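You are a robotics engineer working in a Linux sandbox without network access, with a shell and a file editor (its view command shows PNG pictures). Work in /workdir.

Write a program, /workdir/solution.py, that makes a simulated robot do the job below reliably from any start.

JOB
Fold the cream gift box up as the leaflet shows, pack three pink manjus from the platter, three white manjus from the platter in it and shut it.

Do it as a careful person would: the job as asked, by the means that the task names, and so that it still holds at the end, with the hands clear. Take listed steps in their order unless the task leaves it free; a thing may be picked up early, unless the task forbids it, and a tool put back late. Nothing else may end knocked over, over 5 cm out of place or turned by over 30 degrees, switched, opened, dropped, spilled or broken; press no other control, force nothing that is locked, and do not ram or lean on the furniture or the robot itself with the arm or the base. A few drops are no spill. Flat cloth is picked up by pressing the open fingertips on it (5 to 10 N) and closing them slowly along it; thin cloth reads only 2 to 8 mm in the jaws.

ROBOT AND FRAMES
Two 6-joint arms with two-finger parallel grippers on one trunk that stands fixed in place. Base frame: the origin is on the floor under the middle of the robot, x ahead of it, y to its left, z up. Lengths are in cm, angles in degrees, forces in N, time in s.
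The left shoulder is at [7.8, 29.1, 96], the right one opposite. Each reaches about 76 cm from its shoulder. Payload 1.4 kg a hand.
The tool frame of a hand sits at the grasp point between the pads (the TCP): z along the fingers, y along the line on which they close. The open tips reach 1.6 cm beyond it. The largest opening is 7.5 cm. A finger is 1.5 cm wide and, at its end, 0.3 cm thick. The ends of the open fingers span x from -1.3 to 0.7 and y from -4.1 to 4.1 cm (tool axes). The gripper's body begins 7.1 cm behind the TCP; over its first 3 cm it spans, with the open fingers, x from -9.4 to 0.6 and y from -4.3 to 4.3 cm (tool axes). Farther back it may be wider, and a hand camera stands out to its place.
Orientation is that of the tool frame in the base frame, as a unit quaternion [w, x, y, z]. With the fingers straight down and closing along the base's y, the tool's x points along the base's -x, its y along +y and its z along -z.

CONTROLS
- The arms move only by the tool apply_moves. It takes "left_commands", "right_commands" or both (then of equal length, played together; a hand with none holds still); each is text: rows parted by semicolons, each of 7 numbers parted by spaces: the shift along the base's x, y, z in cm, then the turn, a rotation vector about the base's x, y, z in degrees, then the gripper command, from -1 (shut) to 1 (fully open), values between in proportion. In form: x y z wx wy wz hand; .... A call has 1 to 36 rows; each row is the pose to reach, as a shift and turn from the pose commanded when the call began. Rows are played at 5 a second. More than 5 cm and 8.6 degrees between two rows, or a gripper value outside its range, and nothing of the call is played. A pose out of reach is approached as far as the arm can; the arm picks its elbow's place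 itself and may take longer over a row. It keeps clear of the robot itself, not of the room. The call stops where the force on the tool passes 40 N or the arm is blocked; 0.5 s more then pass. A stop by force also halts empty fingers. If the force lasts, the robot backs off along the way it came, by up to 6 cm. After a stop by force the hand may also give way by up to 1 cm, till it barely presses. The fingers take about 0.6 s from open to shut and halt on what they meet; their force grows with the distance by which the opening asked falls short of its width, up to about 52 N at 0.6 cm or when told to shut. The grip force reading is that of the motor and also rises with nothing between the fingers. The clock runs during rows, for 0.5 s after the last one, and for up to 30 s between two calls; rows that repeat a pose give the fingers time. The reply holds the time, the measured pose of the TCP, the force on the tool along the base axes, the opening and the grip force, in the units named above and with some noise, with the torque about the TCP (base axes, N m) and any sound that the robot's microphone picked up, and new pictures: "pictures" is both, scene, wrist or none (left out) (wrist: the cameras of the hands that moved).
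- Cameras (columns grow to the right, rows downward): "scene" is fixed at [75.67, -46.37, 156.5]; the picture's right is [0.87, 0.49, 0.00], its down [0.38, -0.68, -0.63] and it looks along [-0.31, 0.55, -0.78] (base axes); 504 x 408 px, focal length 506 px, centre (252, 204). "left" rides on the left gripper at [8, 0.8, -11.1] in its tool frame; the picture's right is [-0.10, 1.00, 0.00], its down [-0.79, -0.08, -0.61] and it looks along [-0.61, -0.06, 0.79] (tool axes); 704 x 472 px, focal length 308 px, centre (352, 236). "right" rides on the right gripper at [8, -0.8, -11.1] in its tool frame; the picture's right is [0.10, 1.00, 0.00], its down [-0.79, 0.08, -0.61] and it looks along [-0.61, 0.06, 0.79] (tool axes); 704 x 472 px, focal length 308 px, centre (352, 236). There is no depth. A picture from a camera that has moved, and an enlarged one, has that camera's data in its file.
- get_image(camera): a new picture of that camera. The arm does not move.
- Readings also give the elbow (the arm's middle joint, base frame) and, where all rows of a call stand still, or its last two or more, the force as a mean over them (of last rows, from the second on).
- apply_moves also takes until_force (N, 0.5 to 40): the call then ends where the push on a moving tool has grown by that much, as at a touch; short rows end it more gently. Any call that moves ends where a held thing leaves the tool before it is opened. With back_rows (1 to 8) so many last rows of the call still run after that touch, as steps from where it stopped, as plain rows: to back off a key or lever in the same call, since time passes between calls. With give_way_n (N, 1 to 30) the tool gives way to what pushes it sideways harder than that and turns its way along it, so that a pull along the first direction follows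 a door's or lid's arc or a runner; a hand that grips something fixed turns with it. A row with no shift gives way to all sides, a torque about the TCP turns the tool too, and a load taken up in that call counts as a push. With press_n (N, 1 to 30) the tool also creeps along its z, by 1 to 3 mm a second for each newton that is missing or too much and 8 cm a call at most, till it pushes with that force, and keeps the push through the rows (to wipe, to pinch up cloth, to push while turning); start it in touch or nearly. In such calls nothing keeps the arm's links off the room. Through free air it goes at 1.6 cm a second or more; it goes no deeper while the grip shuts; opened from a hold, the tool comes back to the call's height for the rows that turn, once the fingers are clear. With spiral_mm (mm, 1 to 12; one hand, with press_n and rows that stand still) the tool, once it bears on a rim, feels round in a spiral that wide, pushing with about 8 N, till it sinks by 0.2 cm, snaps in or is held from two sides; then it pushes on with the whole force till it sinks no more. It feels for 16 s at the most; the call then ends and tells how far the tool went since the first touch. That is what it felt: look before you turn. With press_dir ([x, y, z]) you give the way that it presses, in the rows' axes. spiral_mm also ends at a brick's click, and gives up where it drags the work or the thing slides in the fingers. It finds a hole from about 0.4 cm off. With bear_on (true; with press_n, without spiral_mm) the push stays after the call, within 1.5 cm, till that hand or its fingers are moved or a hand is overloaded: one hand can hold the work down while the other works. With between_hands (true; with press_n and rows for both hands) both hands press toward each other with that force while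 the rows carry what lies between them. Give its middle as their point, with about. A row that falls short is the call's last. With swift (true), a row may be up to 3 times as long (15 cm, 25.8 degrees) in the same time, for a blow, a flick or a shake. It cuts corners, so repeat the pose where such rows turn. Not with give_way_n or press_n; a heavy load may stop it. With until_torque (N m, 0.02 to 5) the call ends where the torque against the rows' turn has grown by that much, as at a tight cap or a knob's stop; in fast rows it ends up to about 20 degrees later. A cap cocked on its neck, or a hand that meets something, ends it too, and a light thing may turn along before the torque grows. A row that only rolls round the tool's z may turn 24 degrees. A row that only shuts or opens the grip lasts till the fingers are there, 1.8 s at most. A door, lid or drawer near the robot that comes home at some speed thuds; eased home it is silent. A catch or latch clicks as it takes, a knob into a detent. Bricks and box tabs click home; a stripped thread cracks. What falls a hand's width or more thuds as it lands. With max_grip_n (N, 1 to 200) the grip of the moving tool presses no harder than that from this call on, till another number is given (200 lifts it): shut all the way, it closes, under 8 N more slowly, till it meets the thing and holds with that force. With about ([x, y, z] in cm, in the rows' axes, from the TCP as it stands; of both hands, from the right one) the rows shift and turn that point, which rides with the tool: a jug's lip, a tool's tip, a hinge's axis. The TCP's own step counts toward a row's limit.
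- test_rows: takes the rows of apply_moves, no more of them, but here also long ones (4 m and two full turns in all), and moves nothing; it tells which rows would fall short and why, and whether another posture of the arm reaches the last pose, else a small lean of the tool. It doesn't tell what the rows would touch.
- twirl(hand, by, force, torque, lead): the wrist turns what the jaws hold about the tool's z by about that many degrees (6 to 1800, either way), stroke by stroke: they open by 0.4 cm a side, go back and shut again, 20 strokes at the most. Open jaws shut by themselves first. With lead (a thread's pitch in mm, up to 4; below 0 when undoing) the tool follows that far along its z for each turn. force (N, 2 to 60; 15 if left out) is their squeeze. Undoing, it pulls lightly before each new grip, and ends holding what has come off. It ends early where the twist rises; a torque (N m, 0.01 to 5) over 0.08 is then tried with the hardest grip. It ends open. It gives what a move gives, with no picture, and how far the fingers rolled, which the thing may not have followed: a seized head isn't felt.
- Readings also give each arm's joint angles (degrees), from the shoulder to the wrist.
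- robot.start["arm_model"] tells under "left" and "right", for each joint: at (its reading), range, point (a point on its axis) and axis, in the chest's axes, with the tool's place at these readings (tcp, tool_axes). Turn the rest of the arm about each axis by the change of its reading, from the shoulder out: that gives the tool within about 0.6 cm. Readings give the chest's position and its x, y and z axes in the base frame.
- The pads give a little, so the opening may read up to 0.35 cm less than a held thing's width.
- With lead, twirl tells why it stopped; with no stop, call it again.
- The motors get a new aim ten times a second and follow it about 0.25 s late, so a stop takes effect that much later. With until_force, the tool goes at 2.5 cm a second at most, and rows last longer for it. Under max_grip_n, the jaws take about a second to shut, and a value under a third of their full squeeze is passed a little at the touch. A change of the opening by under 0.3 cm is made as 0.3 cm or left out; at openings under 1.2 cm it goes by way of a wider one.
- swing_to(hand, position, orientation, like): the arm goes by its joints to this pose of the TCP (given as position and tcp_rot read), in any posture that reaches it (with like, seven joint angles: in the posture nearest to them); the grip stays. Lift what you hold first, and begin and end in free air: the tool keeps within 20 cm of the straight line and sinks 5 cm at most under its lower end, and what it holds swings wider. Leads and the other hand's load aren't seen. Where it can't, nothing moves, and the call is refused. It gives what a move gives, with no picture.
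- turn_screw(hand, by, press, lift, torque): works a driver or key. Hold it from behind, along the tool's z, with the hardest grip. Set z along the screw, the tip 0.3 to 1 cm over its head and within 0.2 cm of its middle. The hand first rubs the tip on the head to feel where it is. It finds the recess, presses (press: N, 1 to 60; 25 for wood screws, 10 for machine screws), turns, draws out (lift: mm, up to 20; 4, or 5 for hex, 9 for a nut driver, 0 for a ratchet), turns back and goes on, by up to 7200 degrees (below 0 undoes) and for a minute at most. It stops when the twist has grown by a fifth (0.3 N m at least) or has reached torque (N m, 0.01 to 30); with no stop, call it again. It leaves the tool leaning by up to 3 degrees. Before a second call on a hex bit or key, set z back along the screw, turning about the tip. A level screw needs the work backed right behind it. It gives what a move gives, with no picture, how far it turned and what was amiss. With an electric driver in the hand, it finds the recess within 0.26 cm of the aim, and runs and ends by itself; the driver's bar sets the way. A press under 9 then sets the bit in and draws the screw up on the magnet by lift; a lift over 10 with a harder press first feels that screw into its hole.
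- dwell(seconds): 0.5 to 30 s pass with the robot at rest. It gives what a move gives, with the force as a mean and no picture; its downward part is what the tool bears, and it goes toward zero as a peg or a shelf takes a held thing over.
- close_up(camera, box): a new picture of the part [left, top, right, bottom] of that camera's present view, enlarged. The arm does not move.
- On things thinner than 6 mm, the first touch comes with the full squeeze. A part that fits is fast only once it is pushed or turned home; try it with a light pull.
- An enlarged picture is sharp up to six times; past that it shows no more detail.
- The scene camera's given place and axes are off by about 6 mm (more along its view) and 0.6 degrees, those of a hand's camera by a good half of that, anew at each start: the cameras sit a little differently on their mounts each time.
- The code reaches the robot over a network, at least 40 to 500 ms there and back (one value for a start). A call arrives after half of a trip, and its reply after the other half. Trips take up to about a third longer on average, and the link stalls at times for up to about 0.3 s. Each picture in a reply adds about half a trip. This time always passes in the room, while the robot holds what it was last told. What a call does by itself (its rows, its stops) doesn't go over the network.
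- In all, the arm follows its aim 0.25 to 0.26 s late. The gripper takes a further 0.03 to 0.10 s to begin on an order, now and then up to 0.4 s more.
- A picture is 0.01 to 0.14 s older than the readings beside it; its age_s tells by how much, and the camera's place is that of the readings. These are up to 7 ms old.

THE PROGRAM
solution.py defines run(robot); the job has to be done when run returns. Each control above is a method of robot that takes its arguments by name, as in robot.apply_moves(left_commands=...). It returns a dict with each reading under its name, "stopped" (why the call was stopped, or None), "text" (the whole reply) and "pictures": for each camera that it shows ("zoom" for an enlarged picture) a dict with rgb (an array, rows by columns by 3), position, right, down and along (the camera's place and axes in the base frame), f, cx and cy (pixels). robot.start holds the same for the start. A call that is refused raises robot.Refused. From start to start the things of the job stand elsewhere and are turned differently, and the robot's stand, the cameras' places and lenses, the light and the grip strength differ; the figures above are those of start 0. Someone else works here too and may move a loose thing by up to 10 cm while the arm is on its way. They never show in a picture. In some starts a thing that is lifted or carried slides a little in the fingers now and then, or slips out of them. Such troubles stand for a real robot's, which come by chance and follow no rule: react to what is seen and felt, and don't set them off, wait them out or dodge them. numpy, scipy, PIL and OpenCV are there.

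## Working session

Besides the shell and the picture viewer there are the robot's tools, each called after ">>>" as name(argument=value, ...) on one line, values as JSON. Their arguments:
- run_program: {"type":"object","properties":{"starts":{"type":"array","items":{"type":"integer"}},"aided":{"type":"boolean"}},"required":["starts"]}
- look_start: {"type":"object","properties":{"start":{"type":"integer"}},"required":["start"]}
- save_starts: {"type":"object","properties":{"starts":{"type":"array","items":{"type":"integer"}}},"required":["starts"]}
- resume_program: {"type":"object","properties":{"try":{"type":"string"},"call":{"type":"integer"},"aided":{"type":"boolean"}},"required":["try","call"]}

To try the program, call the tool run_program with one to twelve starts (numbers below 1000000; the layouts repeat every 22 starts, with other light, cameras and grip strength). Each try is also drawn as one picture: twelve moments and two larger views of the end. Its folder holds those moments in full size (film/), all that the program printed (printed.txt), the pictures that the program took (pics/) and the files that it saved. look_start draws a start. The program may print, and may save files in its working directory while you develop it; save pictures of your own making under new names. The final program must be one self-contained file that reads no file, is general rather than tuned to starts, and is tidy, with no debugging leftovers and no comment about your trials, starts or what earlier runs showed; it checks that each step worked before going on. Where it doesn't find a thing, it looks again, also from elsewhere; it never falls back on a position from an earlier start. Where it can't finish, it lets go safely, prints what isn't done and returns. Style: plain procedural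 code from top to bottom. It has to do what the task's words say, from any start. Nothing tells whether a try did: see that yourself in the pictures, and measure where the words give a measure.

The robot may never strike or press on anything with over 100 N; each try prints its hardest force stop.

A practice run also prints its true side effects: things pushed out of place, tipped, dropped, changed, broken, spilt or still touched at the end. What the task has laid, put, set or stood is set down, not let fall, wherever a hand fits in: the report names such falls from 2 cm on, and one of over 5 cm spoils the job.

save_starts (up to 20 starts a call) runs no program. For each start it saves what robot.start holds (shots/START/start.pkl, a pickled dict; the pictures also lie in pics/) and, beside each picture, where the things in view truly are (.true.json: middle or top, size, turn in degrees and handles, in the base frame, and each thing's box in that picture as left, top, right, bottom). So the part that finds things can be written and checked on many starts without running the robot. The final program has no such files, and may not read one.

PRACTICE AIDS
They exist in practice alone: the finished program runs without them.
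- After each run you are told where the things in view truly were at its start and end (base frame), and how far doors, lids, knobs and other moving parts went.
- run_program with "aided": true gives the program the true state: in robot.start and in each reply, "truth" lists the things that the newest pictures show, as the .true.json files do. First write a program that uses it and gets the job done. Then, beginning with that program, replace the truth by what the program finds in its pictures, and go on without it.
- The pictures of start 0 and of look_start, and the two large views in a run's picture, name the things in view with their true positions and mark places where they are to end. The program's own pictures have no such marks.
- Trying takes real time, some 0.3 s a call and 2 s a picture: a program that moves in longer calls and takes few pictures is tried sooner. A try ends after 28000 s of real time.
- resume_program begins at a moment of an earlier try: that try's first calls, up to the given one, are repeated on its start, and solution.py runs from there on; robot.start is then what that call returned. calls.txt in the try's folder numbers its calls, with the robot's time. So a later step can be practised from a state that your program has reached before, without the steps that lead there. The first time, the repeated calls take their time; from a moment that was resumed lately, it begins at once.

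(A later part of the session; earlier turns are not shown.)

```bash
cd /workdir; cat src/3_room.py; cat dev/x_press.py; cat mk.sh
```

```text
# ---------------------------------------------------------------- the hand as balls (x, [y,] z, radius in tool axes)
FINGER = np.array([(0.45, 1.45, 0.11), (-0.4, 1.45, 0.11), (0.3, 0, 0.25), (-1.7, 0, 0.25), (0.25, -1.3, 0.37),
                   (-1.3, -1.3, 0.37), (-2.8, -1.3, 0.37), (0, -3, 0.7), (-2, -3, 0.7), (-3.9, -3, 0.7),
                   (-0.5, -5.9, 1.2), (-2.5, -5.5, 1.2), (-4.5, -5.1, 1.2), (-6.5, -5.7, 1.1), (-8.5, -6.2, 1.0)])
HAND = np.array([(x, s * r, z, r) for s in (1, -1) for x, z, r in FINGER]
                + [(x, y, -8.2, 1.3) for x in (-0.5, -3, -5.7, -8.3) for y in (-3.2, -1.1, 1.1, 3.2)]
                + [(-4.4, 0, z, 3.0) for z in (-11, -14, -17, -20)] + [(-7.8, 0, -10.3, 1.4)]
                + [(x, y, -8.2, 1.0) for x in (-1.5, -7.3) for y in (-4.7, 4.7)]
                + [(x, 0, -12.3, 0.8) for x in (0, 2, 4, 6)] + [(8.7, 0, -12.2, 1.9)])
ON_FINGER = np.arange(len(HAND) + 10) < 2 * len(FINGER)
ON_PALM = np.r_[HAND[:, 2] == -8.2, [False] * 10]
SLIDE = np.outer(np.sign(HAND[:, 1]) * (1 * ON_FINGER[:-10] - (np.abs(HAND[:, 1]) > 4.5)), [0, 0.5, 0])
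MARGIN = np.r_[np.where(HAND[:, 2] < -10.5, 1.0, 1.8), [1.0] * 10]
RADII = np.r_[HAND[:, 3], 3.8, np.linspace(4, 5, 9)]
BULK = [10, 14, 25, 29, 30, 33, 42, 45, 47, 49, 56, 59, 60, 62, 64, 66]


def balls(h, q, gap, model=true_chain):
    """Centres of the balls that make up the hand and the forearm."""
    T, O, P, _ = model(h, q)
    local = HAND[:, :3] + np.asarray(gap)[..., None, None] * SLIDE
    wrist, z = P[..., 4, :], O[..., 2]
    motor = wrist + 2 * unit(cross(z, cross(wrist - P[..., 5, :], z)))
    forearm = P[..., 3:4, :] + np.linspace(0, 1, 9)[:, None] * (P[..., 2:3, :] - P[..., 3:4, :])
    return np.concatenate([T[..., None, :] + local @ O.swapaxes(-1, -2), motor[..., None, :], forearm], -2)


def box_distance(points, half):
    d = np.maximum(np.abs(points) - half, 0)
    return np.sqrt(dot(d, d))


# ---------------------------------------------------------------- finding room
BAR = np.array([(4, 0, 83.9), (12, 42, 2.4)])
WHY = [0]  #D


def radial(h, p):
    return unit((p - [6, SIDE[h] * 30, 0]) * [1, 1, 0])


def from_shoulder(h, p):
    return np.linalg.norm(p[:2] - [6, SIDE[h] * 30])


def tool(h, p, pitch, side=0, roll=0):
    """Tool axes pitched away from the shoulder, leant sideways and rolled."""
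    r = radial(h, p)
    return turn(side * r) @ turn(-pitch * cross(UP, r)) @ frame(-UP, -r) @ turn(np.multiply.outer(roll, UP))


def rough_posture(h, p, R):
    """Joint angles for fingertip poses by the arm's plain geometry, or None where it is too short."""
    wrist, z = p + R @ [-4.4, 0, -18.3], R[..., 2]
    r = radial(h, wrist)
    across = cross(UP, r)
    link = unit(z - across * dot(z, across)[..., None])
    d = wrist - 7.4 * link - [6, SIDE[h] * 30, 96] - 2 * r
    cosine = (dot(d, d) - 26.4 ** 2 - 25.2 ** 2) / (2 * 26.4 * 25.2)
    if np.abs(cosine).max() > 0.985:
        return None
    bend = np.arccos(cosine)
    shoulder = np.arctan2(dot(d, r), d[..., 2]) - np.arctan2(25.2 * np.sin(bend), 26.4 + 25.2 * cosine)
    pitch = np.arctan2(dot(link, r), link[..., 2]) % (2 * np.pi)
    axis = cross(link, across)
    q = np.stack([-SIDE[h] * np.arctan2(r[..., 1], r[..., 0]), shoulder, bend + 0.24, pitch - shoulder - bend - 0.24,
                  np.arccos(-SIDE[h] * dot(z, across)),
                  -SIDE[h] * np.arctan2(dot(R[..., 1], axis), -dot(R[..., 0], axis))], -1)
    return np.degrees(q) - S['cal'][h][:6]


def posture(h, p, R, spare=5.0):
    """Joint angles for fingertip poses, or None where one of them is out of reach."""
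    lo, hi = S['arm'][h]['range']
    q = rough_posture(h, p, R)
    if q is None or np.any(q < lo - 5) or np.any(q > hi + 5):
        return None
    T, O = true_chain(h, q)[:2]
    q = rough_posture(h, 2 * p - T - O @ TIP, R @ O.swapaxes(-1, -2) @ R)
    return q if q is not None and np.all(q > lo + spare) and np.all(q < hi - spare) else None


@lru_cache(maxsize=512)
def slabs(angles):
    """Axes and middles of the panels in the box frame."""
    poses = panel_poses(dict(angles))
    return np.array([R for R, _ in poses.values()]), np.array([t + R @ MIDDLES[k] for k, (R, t) in poses.items()])


def clearance(h, q, gap, angles=({},), touch=(), push=None):
    """The room that the arm has to the robot, the table and the things on it at each posture; and its balls."""
    true, asked = balls(h, q, gap), balls(h, q if push is None else led(h, q, push), gap, chain)
    free = {False: -RADII, True: 99 * ON_FINGER - RADII}
    room = {'robot': np.minimum(box_distance(asked - BAR[0], BAR[1]) - MARGIN, box_distance(true - BAR[0], BAR[1]) - 0.5) - RADII,
            'post': (box_distance(asked - [6, SIDE[h] * 30, 91], [1.5, 1.5, 5]) - 5.2 - RADII)[:, :-4],
            'table': true[..., 2] - TABLE + free['table' in touch]}
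    for name, (centre, axes, half) in S['things'].items():
        room[name] = box_distance((true - centre) @ axes, half) + free[name in touch]
    if S['manjus']:
        d = true[:, :, None] - np.array([m['at'] for m in S['manjus']])
        beside = np.maximum(np.hypot(d[..., 0], d[..., 1]) - 0.9, 0)
        room['manjus'] = np.hypot(beside, d[..., 2]).min(-1) - 1.4 - RADII
    room = {name: r.min(-1) for name, r in room.items()}
    if 'box' in S:
        o, B = S['box']
        R, t = map(np.array, zip(*[slabs(tuple({**S['angle'], **angle}.items())) for angle in angles]))
        away = box_distance((((true - o) @ B)[:, None] - t[:, :, None]) @ R, HALVES[:, None]) - RADII
        flat = (R[..., 2, 2] > 0.99) & (t[..., 2] < 0.5) & ('table' in touch)
        away += 99 * (flat | [name in touch for name in PANELS])[..., None] * ON_FINGER
        away += 1.2 * ('palm' in touch) * np.isin(list(PANELS), ('fw', 'wt', 'iw', 'rfe', 'lfe'))[:, None] * ON_PALM
        room.update(zip(PANELS, away.min(-1).T))
    WHY[0] = min((r.min(), k) for k, r in room.items())  #D
    return np.min(list(room.values()), 0), np.array([true, asked])


def apart(a, b, some=slice(None)):
    """The room between two arms, for each posture of the second."""
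    a, b, r = a[:, :, some], b[:, :, some], RADII[some]
    gaps = [(cdist(b[i].reshape(-1, 3), a[i].reshape(-1, 3)) - np.tile(r, a.shape[1])).min(1) for i in (0, 1)]
    return (np.minimum(gaps[0] - 0.7, gaps[1] - 2.0).reshape(-1, len(r)) - r).min(1)


def rate(h, path, touch):
    """The least room along a path, and the balls that the arm fills on it."""
    q = posture(h, np.array([w['p'] for w in path]), np.array([w['R'] for w in path]))
    if q is None:
        return -99.0, None
    push = np.array([np.zeros(3) if w['push'] is None else w['push'] for w in path])
    room, filled = clearance(h, q, [w['gap'] for w in path], [w['angle'] for w in path], touch, push)
    return room.min(), filled


def ranked(options, enough=1.5, keep=200):
    """Options (cost, hand, path, what may be touched) that have room, best first by room less cost."""
    found = []
    for cost, h, path, touch in sorted(options, key=lambda o: o[0]):
        room, filled = rate(h, path, touch)
        if room > -0.3:
            cost += 0.5 * min(S['attempt'], 2) * S['dice'].random()
            found.append(dict(cost=cost, hand=h, path=path, room=min(room, enough), balls=filled))
            found[-1]['why'] = WHY[0]  #D
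        if len(found) >= keep:
            break
    return sorted(found, key=lambda o: o['cost'] - o['room'])


def choose(options, what):
    found = ranked(options)
    if not found:
        raise NoRoom('no room to ' + what)
    debug(what, found[0])  #D
    return found[0]


def choose_pair(options, helpers, what, extra=lambda a, b: 0.0):
    """The best working path together with a place for the other hand."""
    best, support = (-99.0,), {}
    for a in ranked(options):
        h = OTHER[a['hand']]
        if h not in support:
            support[h] = ranked(helpers(h), keep=600)
        if a['room'] - a['cost'] <= best[0] or not support[h]:
            continue
        bounds = apart(a['balls'][:, ::-3], np.stack([b['balls'][:, -2] for b in support[h]], 1), BULK)
        for b, bound in zip(support[h], bounds):
            room, cost = min(a['room'], b['room']), a['cost'] + b['cost']
            if bound > -0.3 and min(room, bound) - cost > best[0] and min(room, bound) - cost - extra(a, b) > best[0]:
                room = min(room, apart(a['balls'], b['balls'][:, -3:]).min())
                if room > -0.3:
                    best = max(best, (room - cost - extra(a, b), a, b), key=lambda o: o[0])
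    if len(best) == 1:
        raise NoRoom('no room to ' + what)
    debug(what, *best[1:])  #D
    return best[1:]


def joint_rows(h, stops, gap):
    """Rows that lead through the given joint angles."""
    rows = []
    for a, b in zip(stops, stops[1:]):
        marks = [chain(h, a + f * (b - a)) for f in np.linspace(0, 1, 5)]
        steps = max(max(np.linalg.norm(u[0] - v[0]) / 3.0, np.linalg.norm(rotvec(u[1] @ v[1].T)) / 6.0)
                    for u, v in zip(marks, marks[1:]))
        n = max(1, int(np.ceil(4 * steps)))
        rows += [(a + f * (b - a), gap, np.zeros(3)) for f in np.arange(1, n + 1) / n]
    return rows


def exact(h, p, R):
    q = posture(h, p, R, spare=2.0)
    if q is not None:
        q, short = solve(h, p - R @ TIP, R, q)
        if short < 0.1:
            return q
    return None


def route(h, goal, gap):
    """Rows that lead to the given joint angles with the most room, and by how much they graze something."""
    start, k, dice = S['aim'][h], OTHER[h], S['dice']
    other = clearance(k, S['aim'][k][None], S['grip'][k], push=S['push'][k])[1]
    lo, hi = S['arm'][h]['range']

    def raised(q, height):
        T, R = true_chain(h, q)[:2]
        p = T + R @ TIP
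        rise = max(0.0, TABLE + height - p[2])
        found = (exact(h, p + rise * UP - back * rise * radial(h, p), R) for back in (0.0, 0.5, 1.0) if rise)
        return [q for q in found if q is not None][:1]

    def judged(stops):
        rows = joint_rows(h, [start] + stops + [goal], gap)
        room, filled = clearance(h, np.array([start] + [row[0] for row in rows]), gap)
        room, steps = np.minimum(room, apart(other, filled)), 0.4 * np.arange(len(room))
        lack = np.maximum(np.minimum(2.0, np.minimum(room[0] + steps, room[-1] + steps[::-1])) - room, 0)
        return dict(cost=lack.max() + 0.1 * lack.sum() + 0.01 * len(rows), lack=lack.max(), stops=stops, rows=rows,
                    graze=min(room[0], room[-1], 0) - room.min())

    best = judged([])
    for via, height in product(([], [exact(h, *parked(h))]), (8, 12, 17, 23)):
        if best['lack'] > 0.2:
            best = min(best, judged(raised(start, height) + via + raised(goal, height)), key=lambda o: o['cost'])
    for _ in range(250):
        if best['lack'] > 0.3:
            stops, i = list(best['stops']), dice.integers(len(best['stops']) + 1)
            a, b = ([start] + stops + [goal])[i:i + 2]
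            moved = i < len(stops) and dice.random() < 0.6
            q = b if moved else a + dice.random() * (b - a)
            stops[i:i + moved] = [np.clip(q + dice.normal(size=6) * dice.random() * [8, 8, 10, 14, 16, 25], lo + 3, hi - 3)]
            best = min(best, judged(stops), key=lambda o: o['cost'])
    if best['lack'] > 0.5: print('   travel lack', h, round(best['lack'], 1), round(best['graze'], 1))  #D
    return best['rows'], best['graze']


def travel(h, p, R, gap=None, check=None, graze=0.3):
    """Bring a hand through free air to a fingertip pose, with a check shortly before it is there."""
    goal = exact(h, p, R)
    if goal is None:
        raise Trouble('the %s hand cannot reach %s' % (h, np.round(p, 1)))
    if S['push'][h].any():
        move(**{h: way(push=np.zeros(3))})
    rows, grazes = route(h, goal, S['grip'][h] if gap is None else gap)
    if grazes > graze:
        raise Trouble('no free way for the %s hand' % h)
    if check:
        T, O = true_chain(h, np.array([row[0] for row in rows]))[:2]
        far = max(1, np.sum(np.linalg.norm(T + O @ TIP - p, axis=1) > 3))
        play({h: rows[:far]})
        check()
        rows = rows[far:]
    play({h: rows})


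def parked(h, aside=0.0):
    p = np.array([28.0, 48, 88] if h == 'left' else [24.0, -44, 88]) + aside * np.array([-14, 10 * SIDE[h], 3])
    return p, tool(h, p, 15)


def park(*hands, aside=0.0):
    for h in hands:
        if np.linalg.norm(aim(h)[0] - parked(h, aside)[0]) > 1:
            travel(h, *parked(h, aside), graze=2.0)
        reset_command(h)


def withdraw():
    """Stop pushing, let go of the card and take the hands away, last the one that holds the box down."""
    def press(h):
        if not S['push'][h].any():
            move(**{h: way(push=-10 * UP)})

    def relax(h):
        if h in low or S['push'][h].any():
            move(speed=1.0, **{h: way(*pose(h), push=np.zeros(3))})

    def let_go(h):
        if h in low and 0.15 < S['reply'][h + '_finger_gap'] < wide[h] - 0.4:
            move(hold=4, **{h: way(gap=wide[h])})

    def lift(h):
        p, R = aim(h)
        rise = np.clip(TABLE + 11 - p[2], 2, 8)
        ends = [p + rise * (unit(UP - R[:, 2]) - back * radial(h, p)) for back in (0, 0.3, 0.6)]
        for end in [end for end in ends if h in low and exact(h, end, R) is not None][:1]:
            move(speed=1.0, options=dict(max_grip_n=200), **{h: way(end)})
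            low.remove(h)

    holder, S['holder'], S['slack'] = S['holder'], None, 6.0
    low = [h for h in HANDS if pose(h)[0][2] < TABLE + 14]
    wide = {h: min(7.5, S['reply'][h + '_finger_gap'] + (4 if holder else 2)) for h in HANDS}
    first, second = sorted(HANDS, key=lambda h: (h == holder, -pose(h)[0][2]))
    order, steps = (relax, let_go, let_go, let_go, lift, lift, park), [] if holder else [(relax, second)]
    for step in order:
        steps += [(press, second)] * bool(holder) + [(step, first)]
    for step, h in steps + [(step, second) for step in order] + [(park, first)]:
        try:
            step(h)
        except Trouble as trouble:
            print('While withdrawing: %s' % trouble)
    S['slack'] = 1.2

def fold_lid(): raise Trouble('experiment over')
NP=[0]
def probe(a,b,upright,tipped):
    NP[0]+=1
    if NP[0]>1: return
    h=a['hand']
    def say(t): r=S['reply']; print('  ',t,r[h+'_finger_gap'],r[h+'_finger_force'],'z%.1f'%(pose(h)[0][2]-72),D['T']['wt']['now'],D['T']['iw']['now'])
    say('hard')
    for g in (10,10,10,6,16,10):
        work(a,b,[upright],hold=2,max_grip_n=g); say('limit %d'%g)
        work(a,b,[upright],hold=4); say('   later')
        work(a,b,[dict(upright,push=-6*UP)],hold=4,max_grip_n=200); say('hard')
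    for g in (10,14,7,10):
        work(a,b,[dict(upright,gap=1.2)],hold=2,max_grip_n=g); say('open 1.2')
        work(a,b,[upright],hold=5); say('   reshut %d'%g)
        work(a,b,[dict(upright,push=-6*UP)],hold=4,max_grip_n=200); say('hard')
#!/bin/bash
# ./mk.sh aided|seeing|final ["RESUME tuple"] [extra files]
cd /workdir; mode=$1; resume=${2:-None}; shift; shift
case $mode in
aided) ( cat src/[12356]*.py; echo 'SL=[SLOT,mirror(SLOT)]'; sed -e '/^from model/d' -e 's/project(/project0(/g' -e 's/SLOTS/SL/' dev/edge.py; cat dev/vis0.py dev/hooks.py dev/aided.py "$@"; echo "RESUME=$resume" ) > solution.py;;
seeing) ( cat src/[1-6]*.py dev/hooks.py dev/watch.py "$@"; echo "RESUME=$resume" ) > solution.py;;
final) cat src/[1-6]*.py | sed -e '/  #D$/d' -e 's/; show(.*  #S$//' > solution.py;;
esac
python3 -m py_compile solution.py
```

```bash
cd /workdir; cat src/6_pack.py; cat src/2_box.py
```

```text
# ---------------------------------------------------------------- packing
GRIP_POINT = np.array([-0.25, 0.0, -0.9])
SLOTS = {'pink': [(0, -3.0), (-6.0, -3.0), (6.0, -3.0)], 'white': [(0, 3.2), (-6.0, 3.2), (6.0, 3.2)]}
CARRY_HEIGHT = TABLE + 7.8


def grips(h, centre, gap, touch):
    """Ways to stand over a manju with level jaws, each a path from the carrying height down to it."""
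    options = []
    for bearing, pitch in product(range(-90, 91, 15), (-15, 0, 10, 20, 27, 34, 40, 45, 49, 52)):
        ahead = turn(bearing * UP) @ radial(h, centre)
        R = turn(-pitch * cross(UP, ahead)) @ frame(-UP, -ahead)
        p = centre + 0.2 * UP - R @ GRIP_POINT
        path = [way(p + rise * UP, R, gap) for rise in (CARRY_HEIGHT - centre[2], 3, 1.5, 0)]
        options.append((abs(bearing) / 150 + abs(pitch) / 80, h, path, touch))
    return ranked(options, enough=0.8)


def pitch_of(way_in):
    return np.degrees(np.arcsin(-way_in['path'][0]['R'][2, 0]))


def free_places(colour):
    """Places on the floor of the box for a manju, with the cost of each."""
    inside = [m['at'] for m in S['manjus'] if in_box(m['at'])]
    places = []
    for row in SLOTS:
        for i, (x, y) in enumerate(SLOTS[row]):
            shifts = sorted(product(np.arange(-1, 1.1, 0.5), repeat=2), key=lambda d: np.hypot(*d))
            spots = [W(x + dx, y + dy, 1.7) for dx, dy in shifts if abs(x + dx) < 6.6 and -3.6 < y + dy < 3.8]
            spots = [p for p in spots if all(np.linalg.norm(p - q) > 5.2 for q in inside)]
            if spots:
                places.append((3 * (row != colour) + 0.5 * (i > 0), spots[0]))
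    return sorted(places, key=lambda o: o[0])[:3]


def crossings(h, start, end):
    """Ways to carry a manju from over one place to over another, straight or round the wing."""
    options, spin = [], rotvec(end['R'] @ start['R'].T)
    for via in [(start['p'] + end['p']) / 2] + [W(11, y, CARRY_HEIGHT - TABLE - 0.7) for y in (-4, 0, 4)]:
        places = np.r_[np.linspace(start['p'], via, 4), np.linspace(via, end['p'], 4)[1:]]
        gone = np.r_[0, np.cumsum(np.linalg.norm(np.diff(places, axis=0), axis=1))]
        path = [way(p, turn(spin * part / (gone[-1] + 1e-9)) @ start['R'], 4.5) for p, part in zip(places, gone)]
        options.append((gone[-1] / 8, h, path, [name for name in PANELS if name not in family(['bw'])]))
    return ranked(options, enough=3.0)


def set_down(h, path, above):
    """Lower the manju along a path till it stands, let go of it and rise again."""
    move(speed=1.0, hold=1, **{h: [dict(w, p=w['p'] + above * UP, gap=0.0) for w in path[1:3]]})
    settle(h)
    move(speed=0.5, hold=1, **{h: way(aim(h)[0] - 1.4 * UP)}); show('set', [h])  #S
    held = S['reply'][h + '_finger_gap'] > 3.4
    move(hold=3, **{h: way(gap=path[0]['gap'])})
    move(speed=1.0, options=dict(max_grip_n=200), **{h: [way(aim(h)[0] + 1.5 * UP), path[1], path[0]]})
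    if not held:
        raise Trouble('the manju has slipped out')


def transfer(manju):
    """Take a manju gently, carry it low over the wall and set it down in the box."""
    S['manjus'] = [m for m in S['manjus'] if m is not manju]
    try:
        plans = []
        for h in HANDS:
            picks = grips(h, manju['at'], 5.9 if in_box(manju['at']) else 7.0, ('table', 'platter'))
            for cost, place in free_places(manju['colour']) if picks else ():
                for a, b in product(picks, grips(h, place, 5.7, ('table',))):
                    tilt = abs(pitch_of(a) - pitch_of(b))
                    plans.append((cost + a['cost'] + b['cost'] - 3 * (a['room'] + b['room']) + tilt / 12 + 9 * (tilt > 25),
                                  tilt, a, b, place))
    finally:
        S['manjus'].append(manju)
    for _, tilt, a, b, place in sorted(plans, key=lambda o: o[0])[:30]:
        across = crossings(a['hand'], a['path'][0], b['path'][0])
        if across and across[0]['room'] > 1:
            break
    else:
        raise NoRoom('the manju is out of reach')
    debug('pack', a, b, across[0])  #D
    h, down, over, across = a['hand'], a['path'], b['path'], across[0]['path']
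    travel(h, down[0]['p'], down[0]['R'], down[0]['gap'])
    move(speed=1.5, hold=1, **{h: down[1]})
    shift = (sight_manju(h, manju) - manju['at']) * [1, 1, 0]
    down = [dict(w, p=w['p'] + shift) for w in down]
    move(speed=1.0, hold=1, **{h: down[1:3]})
    settle(h)
    move(speed=0.7, hold=1, **{h: way(aim(h)[0] + down[3]['p'] - down[2]['p'])}); show('down', [h])  #S
    move(hold=8, options=dict(max_grip_n=3.5), **{h: way(gap=0.0)}); show('grip', [h])  #S
    if not 3.4 < S['reply'][h + '_finger_gap'] < 5.2:
        move(speed=1.5, **{h: [way(gap=down[0]['gap']), way(), way(), down[0]]})
        raise Trouble('the manju is not in the jaws')
    low = down[3]['p'][2] - pose(h)[0][2]
    try:
        move(speed=1.5, spin=5, **{h: [dict(w, gap=0.0) for w in across]})
        confirm_box()
    except Trouble:
        if S['reply'][h + '_finger_gap'] > 3.4:
            move(speed=1.5, spin=5, **{h: [dict(w, gap=0.0) for w in across[:0:-1] + down[:1]]})
            set_down(h, down, -low)
        raise
    set_down(h, over, 1.6 * np.sin(np.radians(tilt)) - low)
    manju.update(at=place, packed=True)
    park(h)


def rim_pushes(p, inward, step, cost):
    """Ways to push at a point of the platter's rim with shut fingers."""
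    options = []
    for h, pitch, side, roll in product(HANDS, (0, 20, 35, 45, 55), range(-30, 31, 15), (-80, -40, 0, 40, 80)):
        if from_shoulder(h, p) < 55 + 0.4 * pitch:
            R = tool(h, p, pitch, side, roll)
            path = [way(p - 1.6 * inward + z * UP, R, 0.0, -force * UP) for z, force in ((4, 0), (0.5, 0), (-0.1, 2))]
            path.append(way(p - 0.1 * UP, R, 0.0, 2.5 * inward - 2 * UP))
            if posture(h, p + step, R) is not None:
                options.append((cost + pitch / 100 + abs(side) / 80 + abs(roll) / 400, h, path, ('table', 'platter')))
    return options


def astray(pushed):
    """The share of their limits that the platter's shift and turn have used up."""
    return max(np.hypot(*pushed[:2]) / 5, abs(pushed[2]) / 30)


def push_platter(cost):
    """Push the platter where the slide and turn to be expected cost least, and keep count of them."""
    centre, axes, half = S['things']['platter']
    heavy = np.mean([centre] + [m['at'] for m in S['manjus'] if not m['packed']], 0)
    pushes = []
    for k, sense, offset, slant, length in product((0, 1), (-1, 1), np.linspace(-0.8, 0.8, 9), (-15, 0, 15), (1.5, 2.5, 3.5)):
        inward = sense * axes[:, k]
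        p = centre - (half[k] + 0.4) * inward + offset * half[1 - k] * axes[:, 1 - k]
        step, lever = length * turn(slant * UP) @ inward, (p - heavy) * [1, 1, 0]
        spin = cross(lever, step) / (80 + lever @ lever)
        shift = step + cross(spin, centre - p)
        if beside_platter(S['box'], shift) > 0.5 and ((centre + shift) @ BEARING)[1] > S['front'] + 8:
            pushes.append((cost(shift, np.degrees(spin)) + 5 * abs(spin[2]), p, inward, step, shift))
    for price, p, inward, step, shift in sorted((o for o in pushes if o[0] < -0.3), key=lambda o: o[0]):
        for a in ranked(rim_pushes(p, inward, step, price))[:1]:
            debug('move the platter', a); print('   expect', step @ BEARING, shift @ BEARING)  #D
            h, path = a['hand'], a['path']
            travel(h, path[0]['p'], path[0]['R'], 0.0)
            move(speed=0.7, hold=1, **{h: path[1:] + [way(path[3]['p'] + step)]}); show('pushed', [h])  #S
            move(speed=1.0, **{h: [way(aim(h)[0] - 1.5 * inward, push=np.zeros(3)), way(path[0]['p'] + step)]})
            park(h)
            S['things']['platter'] = centre + shift, axes, half
            look()
            now = S['things']['platter']
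            S['pushed'] = S['pushed'] + now[0] - centre + rotvec(now[1] @ axes.T)
            print('   pushed', S['pushed'] @ BEARING)  #D
            return
    raise NoRoom('no room to move the platter')


def distance(point):
    return min(from_shoulder(h, point) for h in HANDS)


def fetch(manju):
    """Bring the platter a little nearer for a manju on it that lies too far away."""
    def cost(shift, spin):
        moved = manju['at'] + shift + cross(np.radians(spin), manju['at'] - centre)
        return max(distance(moved) - distance(manju['at']), -3) + 2 * max(0, astray(S['pushed'] + shift + spin) - 0.75)

    centre, axes, half = S['things']['platter']
    if distance(manju['at']) < 62 or box_distance((manju['at'] - centre) @ axes, half) > 2:
        raise Trouble('there is no room for a hand at the manju')
    push_platter(cost)


def bring_food():
    """Bring all manjus within reach while they still load the platter evenly, so that it slides straight."""
    def far():
        return [m for m in S['manjus'] if not m['packed'] and all(
            posture(h, m['at'] + 1.2 * radial(h, m['at']), tool(h, m['at'], 52)) is None for h in HANDS)]

    with suppress(Trouble):
        persist('bring the platter nearer', lambda: not far(), lambda: fetch(far()[0]), (), tries=3)


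def put_platter_back():
    persist('put the platter back', lambda: astray(S['pushed']) < 0.87,
            lambda: push_platter(lambda shift, spin: 5 * (max(0.4, astray(S['pushed'] + shift + spin)) - astray(S['pushed']))), ())


def pack(colour):
    def left():
        return sorted((m for m in S['manjus'] if m['colour'] == colour and not m['packed']),
                      key=lambda m: (not in_box(m['at']), (m['at'] @ BEARING)[1]))

    def step():
        manju = left()[S['attempt'] // 2 % len(left())]
        slots = [W(x, y, 1.7) for row in SLOTS.values() for x, y in row]
        if not manju['seen']:
            park(*HANDS, aside=1.0)
        elif np.linalg.norm(slots - manju['at'], axis=1).min() < 0.9:
            manju['packed'] = True
        else:
            try:
                transfer(manju)
            except NoRoom:
                fetch(manju)

    for count in (2, 1, 0):
        persist('pack a %s manju' % colour, lambda: len(left()) <= count, step, (), lambda: bring(20, 32), tries=7)


# ---------------------------------------------------------------- shutting

def tucking(x, R):
    """Waypoints of a fingertip that bends the flap in and goes down with it behind the front wall."""
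    flap, path = angle('lf'), []
    for lid, bend in ((64, flap - 30), (64, flap), (64, (flap + 112) / 2), (64, 112), (70, 112), (75, 108)):
        p, P = on_panel('lf', x, 30.0, bw=90, l=lid, lf=bend)
        p = p - 0.25 * P[:, 2] + V(0, 0.6, 0)
        path.append(way(p, R, 0.0, 0.07 * max(0, bend - flap) * unit(W(x, 7.65, 5.3) - p)))
    return path + [way(W(x, -10.5, 7.5), R, 0.0, np.zeros(3))]


def tuckers(h):
    """Ways for a hand to pin the front wall while the lid comes over, and then to tuck the flap."""
    options = []
    for x, pitch, slant, flip in product((0, 1.5, 3), (0.85, 1.1), (-0.3, 0, 0.3), (-1, 1)):
        R = leaning((slant, pitch, -1), (flip, 0, 0))
        seat = finger(R, UP, W(x, -6.7, 5.3), 1.8, -9 * UP)
        path = [way(seat['p'] + V(0, y, z), R, 1.8, np.zeros(3)) for y, z in ((-2.5, 2.5), (-0.1, 0.8))] + [seat]
        path.append(dict(path[1], p=path[1]['p'] + V(0, -1, 0.4), gap=2.4))
        path += [way(W(x, y, z), R, 0.0, np.zeros(3)) for y, z in ((-10.3, 6.3), (-10.8, 10))]
        options.append((abs(x) / 5 + abs(slant) * 2 + 1.1 - pitch, h, path + tucking(x, R), ('fw', 'wt', 'iw', 'rfe', 'lfe')))
    return options


def astride(x, pitch, flip, lid, force):
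    """A waypoint with one open finger behind the back wall and the other on the lid."""
    slope = np.radians(90 - lid)
    R = leaning((pitch, -np.tan(slope + np.arcsin(1.5 * np.cos(slope) / 7.6)), -1), (flip, 0, 0))
    return finger(R, V(0, 1, 0), W(x, 7.85, 4.0), 7.4, force * V(0, -np.sin(slope), -np.cos(slope)), bw=90, l=lid)


def lid_swings():
    """Ways for the left hand to swing the lid over and to end astride its crease."""
    back, lid = angle('bw'), min(angle('l'), 53)
    upright = min(lid + 8, 54)
    states = [dict(bw=a, l=b) for a, b in np.linspace((back, lid), (90, upright), 2 + int(max(0, 90 - back)) // 10)]
    states += [dict(bw=90, l=a) for a in np.linspace(upright, 56, 2 + int(56 - upright) // 10)[1:]]
    # A lid that is creased already is pushed low, or it would bend on and its wings would catch the back ears.
    depths = ([20, 70, 115, 146], [0.5, 2.5, 3, 9.8]) if lid < 12 else ([20, 80, 105, 144, 146], [0.5, 2.5, 12.5, 12, 9.8])
    options = []
    for x, pitch, lean, flip in product((0, 1.5, 3), (0, 0.2, 0.4, 0.6, 0.8), (0.15, 0.3, 0.5), (-1, 1)):
        path = []
        for state in states:
            total = state['bw'] + state['l']
            edge, P = on_panel('l', x, 27.25, **state)
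            fingers = pitch * np.interp(total, [60, 150], [1, 0.6]), -np.interp(total, [30, 80, 146], [lean, 0.55, 0.7]), -1
            R = leaning(fingers, (flip, 0, 0))
            depth = np.interp(total, *depths)
            p = touching(R, edge, P[:, 2], P[:, 1], depth)[0]
            force = np.interp(depth, [9.8, 12.5], [1.3, 2.5])
            path.append(finger(R, V(0, -1, 0), p, np.interp(total, [100, 146], [0, 7.4]), force * P[:, 2], **state))
        shutting = [astride(x, 0.6 * pitch, flip, l, force) for l, force in ((58, 1.5), (64, 1.5), (70, 2), (77, 5), (90, 10))]
        behind = dict(shutting[0], p=shutting[0]['p'] + V(0, 1.6, -0.6), push=-1.5 * UP)
        before = dict(path[0], p=path[0]['p'] + V(0, 2.5, 0), push=np.zeros(3))
        path = [dict(before, p=before['p'] + 3 * UP), before] + path + [behind] + shutting
        options.append((abs(x) / 10 + pitch + 2 * (0.5 - lean), 'left', path, ('l', 'lf', 'bw')))
    return options


def shut_lid():
    def offset(a, b):
        return abs((a['path'][-1]['p'] - b['path'][-1]['p']) @ V(1, 0, 0))

    def backing(w, tuck):
        return dict(w, push=w['push'] - 0.6 * tuck['push'] * [1, 1, 0])

    a, b = choose_pair(lid_swings(), tuckers, 'shut the lid', offset)
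    h, path, k, pin, origin = a['hand'], a['path'], b['hand'], b['path'], W(0, 0, 0)
    travel(k, pin[0]['p'], pin[0]['R'], pin[0]['gap'], confirm_box)
    move(speed=0.7, hold=1, **{k: pin[1:3]}); show('seat', [k])  #S
    travel(h, path[0]['p'], path[0]['R'], path[0]['gap'])
    move(speed=1.0, **{h: path[1:3]})
    for w in path[3:-4]:
        move(speed=0.7, hold=1, **{h: w})
        if miss(h) @ unit(w['push']) > 1.3:
            raise Trouble('the lid sticks')
    show('lid', [h])  #D
    with suppress(Slip):
        move(speed=0.7, **{k: [way(gap=2.4, push=np.zeros(3)), pin[3]]})
    move(speed=0.7, **{k: pin[3:6], h: [path[-5], path[-5], path[-4]]}); show('free', [h])  #S
    for _ in range(4):
        short, slid = 63 - sight_lid(62), W(0, 0, 0) - origin
        if short < 2.5:
            break
        shift, origin = slid if np.linalg.norm(slid) > 0.3 else -0.08 * min(short, 5) * UP, W(0, 0, 0)
        path = [dict(w, p=w['p'] + shift) for w in path]
        move(speed=0.7, hold=1, **{h: path[-4]}); show('lower', [h])  #S
    tuck = tucking((pin[2]['p'] - W(0, 0, 0)) @ V(1, 0, 0), pin[2]['R'])
    move(speed=0.5, **{k: tuck[:2]})
    move(speed=0.4, hold=1, **{k: tuck[2:4], h: [backing(path[-4], w) for w in tuck[2:4]]}); show('tuck')  #S
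    move(speed=0.3, hold=1, **{k: tuck[4:6], h: [backing(w, t) for w, t in zip(path[-3:], tuck[4:6])]}); show('in')  #S
    move(speed=0.4, hold=1, **{k: way(push=np.zeros(3)), h: path[-2]})
    move(speed=0.7, **{k: tuck[6]})
    S['angle'].update(bw=90, l=80, lf=95)
    park(k)
    move(speed=0.5, hold=1, **{h: path[-1]})
    bear_on_lid(h)


def bear_on_lid(h):
    move(hold=2, **{h: way(push=-14 * UP)}); show('press', [h])  #S
    call('dwell', seconds=8)
    S['angle'].update(bw=90, l=90, lf=88)
    move(speed=0.5, **{h: [way(push=np.zeros(3)), way(aim(h)[0] + V(0, 0.5, 4))]})
    park(h)
    call('dwell', seconds=5)


def press_lid():
    """Press down a lid whose flap is in but which stands a little open."""
    options = []
    for h, x, y, pitch in product(HANDS, (-3, 0, 3), (20, 23), (0, 15, 30)):
        ajar, shut = on_panel('l', x, y)[0], on_panel('l', x, y, bw=90, l=90)[0]
        R = tool(h, shut, pitch)
        options.append((abs(x) / 6 + (23 - y) / 6 + pitch / 30, h, [way(ajar + 3 * UP, R, 0.0), way(shut, R, 0.0)], ('l', 'lf')))
    a = choose(options, 'press the lid down')
    h, (above, down) = a['hand'], a['path']
    travel(h, above['p'], above['R'], 0.0, confirm_box)
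    move(speed=0.5, **{h: down})
    bear_on_lid(h)


def shut_box():
    def tucked():
        return angle('bw') + angle('l') > 163

    persist('shut the lid', lambda: angle('bw') > 80 and angle('bw') + angle('l') > 174.5,
            lambda: press_lid() if tucked() else shut_lid(), ('bw', 'l', 'lf'), lambda: tucked() or bring(20, 32))


# ---------------------------------------------------------------- the job

def run(robot):
    steps = [('find the things and calibrate the arms', survey),
             ('fold the tray', fold_tray),
             ('fold the back wall, the wings and the flap', fold_lid),
             ('bring the manjus within reach', bring_food),
             ('pack the pink manjus', lambda: pack('pink')),
             ('pack the white manjus', lambda: pack('white')),
             ('leave the platter at its place', put_platter_back),
             ('shut the box', shut_box)]
    begin(robot)
    steps = resumed(robot, steps)  #D
    for i, (_, step) in enumerate(steps):
        try:
            step()
        except Trouble as trouble:
            withdraw()
            print('Stopped: %s. Not done: %s.' % (trouble, '; '.join(what for what, _ in steps[i:])))
            return
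    print('The box is folded, packed and shut.')


# ---------------------------------------------------------------- the box

def mirror(outline):
    return [(-x, y) for x, y in outline][::-1]


WALL = [(10.15, -7.35), (15.2, -7.35), (15.2, 7.35), (10.15, 7.35)]
BACK_EAR = [(10.45, 7.35), (15.0, 7.35), (15.0, 11.25), (14.0, 13.2), (10.45, 13.2)]
FRONT_EAR = [(x, -y) for x, y in BACK_EAR][::-1]
WING = [(9.75, 13.35), (10.55, 13.65), (11.75, 14.55), (13.05, 16.3), (13.95, 18.15), (13.95, 24.75), (9.75, 26.35)]
TAB = [(3.95, -18.22), (3.95, -18.52), (7.2, -18.52), (7.2, -18.22), (9.55, -18.22), (9.85, -13.44)]
SLOT = [(3.75, -7.15), (7.4, -7.15), (7.4, -6.69), (3.75, -6.69)]
# The flat blank: parent, a point on the crease, its axis and the outline of the base, the right and left sides,
# their back and front ears, the front wall, wall top and inner wall, the back wall, the lid, its wings and its flap.
PANELS = {
    'base': (None, (0, 7.65), (-1, 0), [(-10.15, -7.65), (10.15, -7.65), (10.15, 7.65), (-10.15, 7.65)]),
    'rs': ('base', (10.15, 0), (0, -1), WALL),
    'ls': ('base', (-10.15, 0), (0, 1), mirror(WALL)),
    'rbe': ('rs', (0, 7.33), (1, 0), BACK_EAR),
    'lbe': ('ls', (0, 7.33), (1, 0), mirror(BACK_EAR)),
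    'rfe': ('rs', (0, -7.33), (-1, 0), FRONT_EAR),
    'lfe': ('ls', (0, -7.33), (-1, 0), mirror(FRONT_EAR)),
    'fw': ('base', (0, -7.65), (-1, 0), [(-10.25, -12.75), (10.25, -12.75), (10.25, -7.65), (-10.25, -7.65)]),
    'wt': ('fw', (0, -12.75), (-1, 0), [(-9.85, -13.44), (9.85, -13.44), (9.85, -12.75), (-9.85, -12.75)]),
    'iw': ('wt', (0, -13.44), (-1, 0), mirror(TAB) + TAB),
    'bw': ('base', (0, 7.65), (1, 0), [(-10.15, 7.65), (10.15, 7.65), (10.15, 12.78), (-10.15, 12.78)]),
    'l': ('bw', (0, 12.78), (1, 0), [(-9.75, 12.78), (9.75, 12.78), (9.75, 27.1), (-9.75, 27.1)]),
    'rlw': ('l', (9.75, 0), (0, -1), WING),
    'llw': ('l', (-9.75, 0), (0, 1), mirror(WING)),
    'lf': ('l', (0, 27.1), (1, 0), [(-9.2, 27.1), (9.2, 27.1), (8.05, 31.35), (-8.05, 31.35)]),
}
TITLES = {'rs': 'right side', 'ls': 'left side', 'rbe': 'right back ear', 'lbe': 'left back ear',
          'rfe': 'right front ear', 'lfe': 'left front ear', 'rlw': 'right wing', 'llw': 'left wing', 'lf': 'tuck flap'}
MIDDLES = {name: np.r_[(np.min(v[3], 0) + np.max(v[3], 0)) / 2, 0.15] for name, v in PANELS.items()}
HALVES = np.array([np.r_[np.ptp(v[3], axis=0) / 2, 0.15] for v in PANELS.values()])


def panel_poses(angle):
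    """For each panel, the turn and shift that take its flat place to its folded one (box frame)."""
    poses = {}
    for name, (parent, point, axis, _) in PANELS.items():
        R, t = poses.get(parent, (np.eye(3), np.zeros(3)))
        hinge, Rh = np.array([*point, 0.15]), turn(np.array([*axis, 0.0]) * angle.get(name, 0.0))
        poses[name] = R @ Rh, t + R @ (hinge - Rh @ hinge)
    return poses


def strip_at(fw, total):
    """The front wall's angle, with a total bend shared out between the two creases of the wall top."""
    top = np.interp(total, [-20, 0, 130, 180], [-5, 0, 12, 66])
    return dict(fw=fw, wt=top, iw=total - top)


def on_panel(name, x, y, **changes):
    """A point in the middle of the card and the panel's axes, in the base frame."""
    R, t = panel_poses({**S['angle'], **changes})[name]
    o, B = S['box']
    return o + B @ (R @ [x, y, 0.15] + t), B @ R


def W(x, y, z):
    """A point of the box frame in the base frame."""
    return S['box'][0] + V(x, y, z)


def V(x, y, z):
    """A direction of the box frame in the base frame."""
    return apply(S['box'][1], [x, y, z])


def leaning(z, camera):
    """Tool axes from the directions of the fingers and of the camera's side, in the box frame."""
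    return frame(V(*z), V(*camera))


def touching(R, edge, normal, outward, depth):
    """Fingertip place at which the shut fingers, reaching over a panel's edge by depth, touch its face; and the point of touch."""
    tips = np.array([(x, y, 0) for x in (0.6, -0.55) for y in (0.22, -0.22)]) @ R.T
    rays = np.array([(x, y, -1) for x in (0, -0.9) for y in (0.175, -0.175)]) @ R.T
    sunk = -depth - (tips @ outward).min()
    length = np.clip(-(tips @ outward + sunk) / np.maximum(rays @ outward, 1e-3), 0, 4)
    corners = np.r_[tips, tips + length[:, None] * rays]
    first = corners[np.argmax(corners @ normal)]
    place = edge + sunk * outward - (0.15 + first @ normal) * normal
    return place, place + first
```

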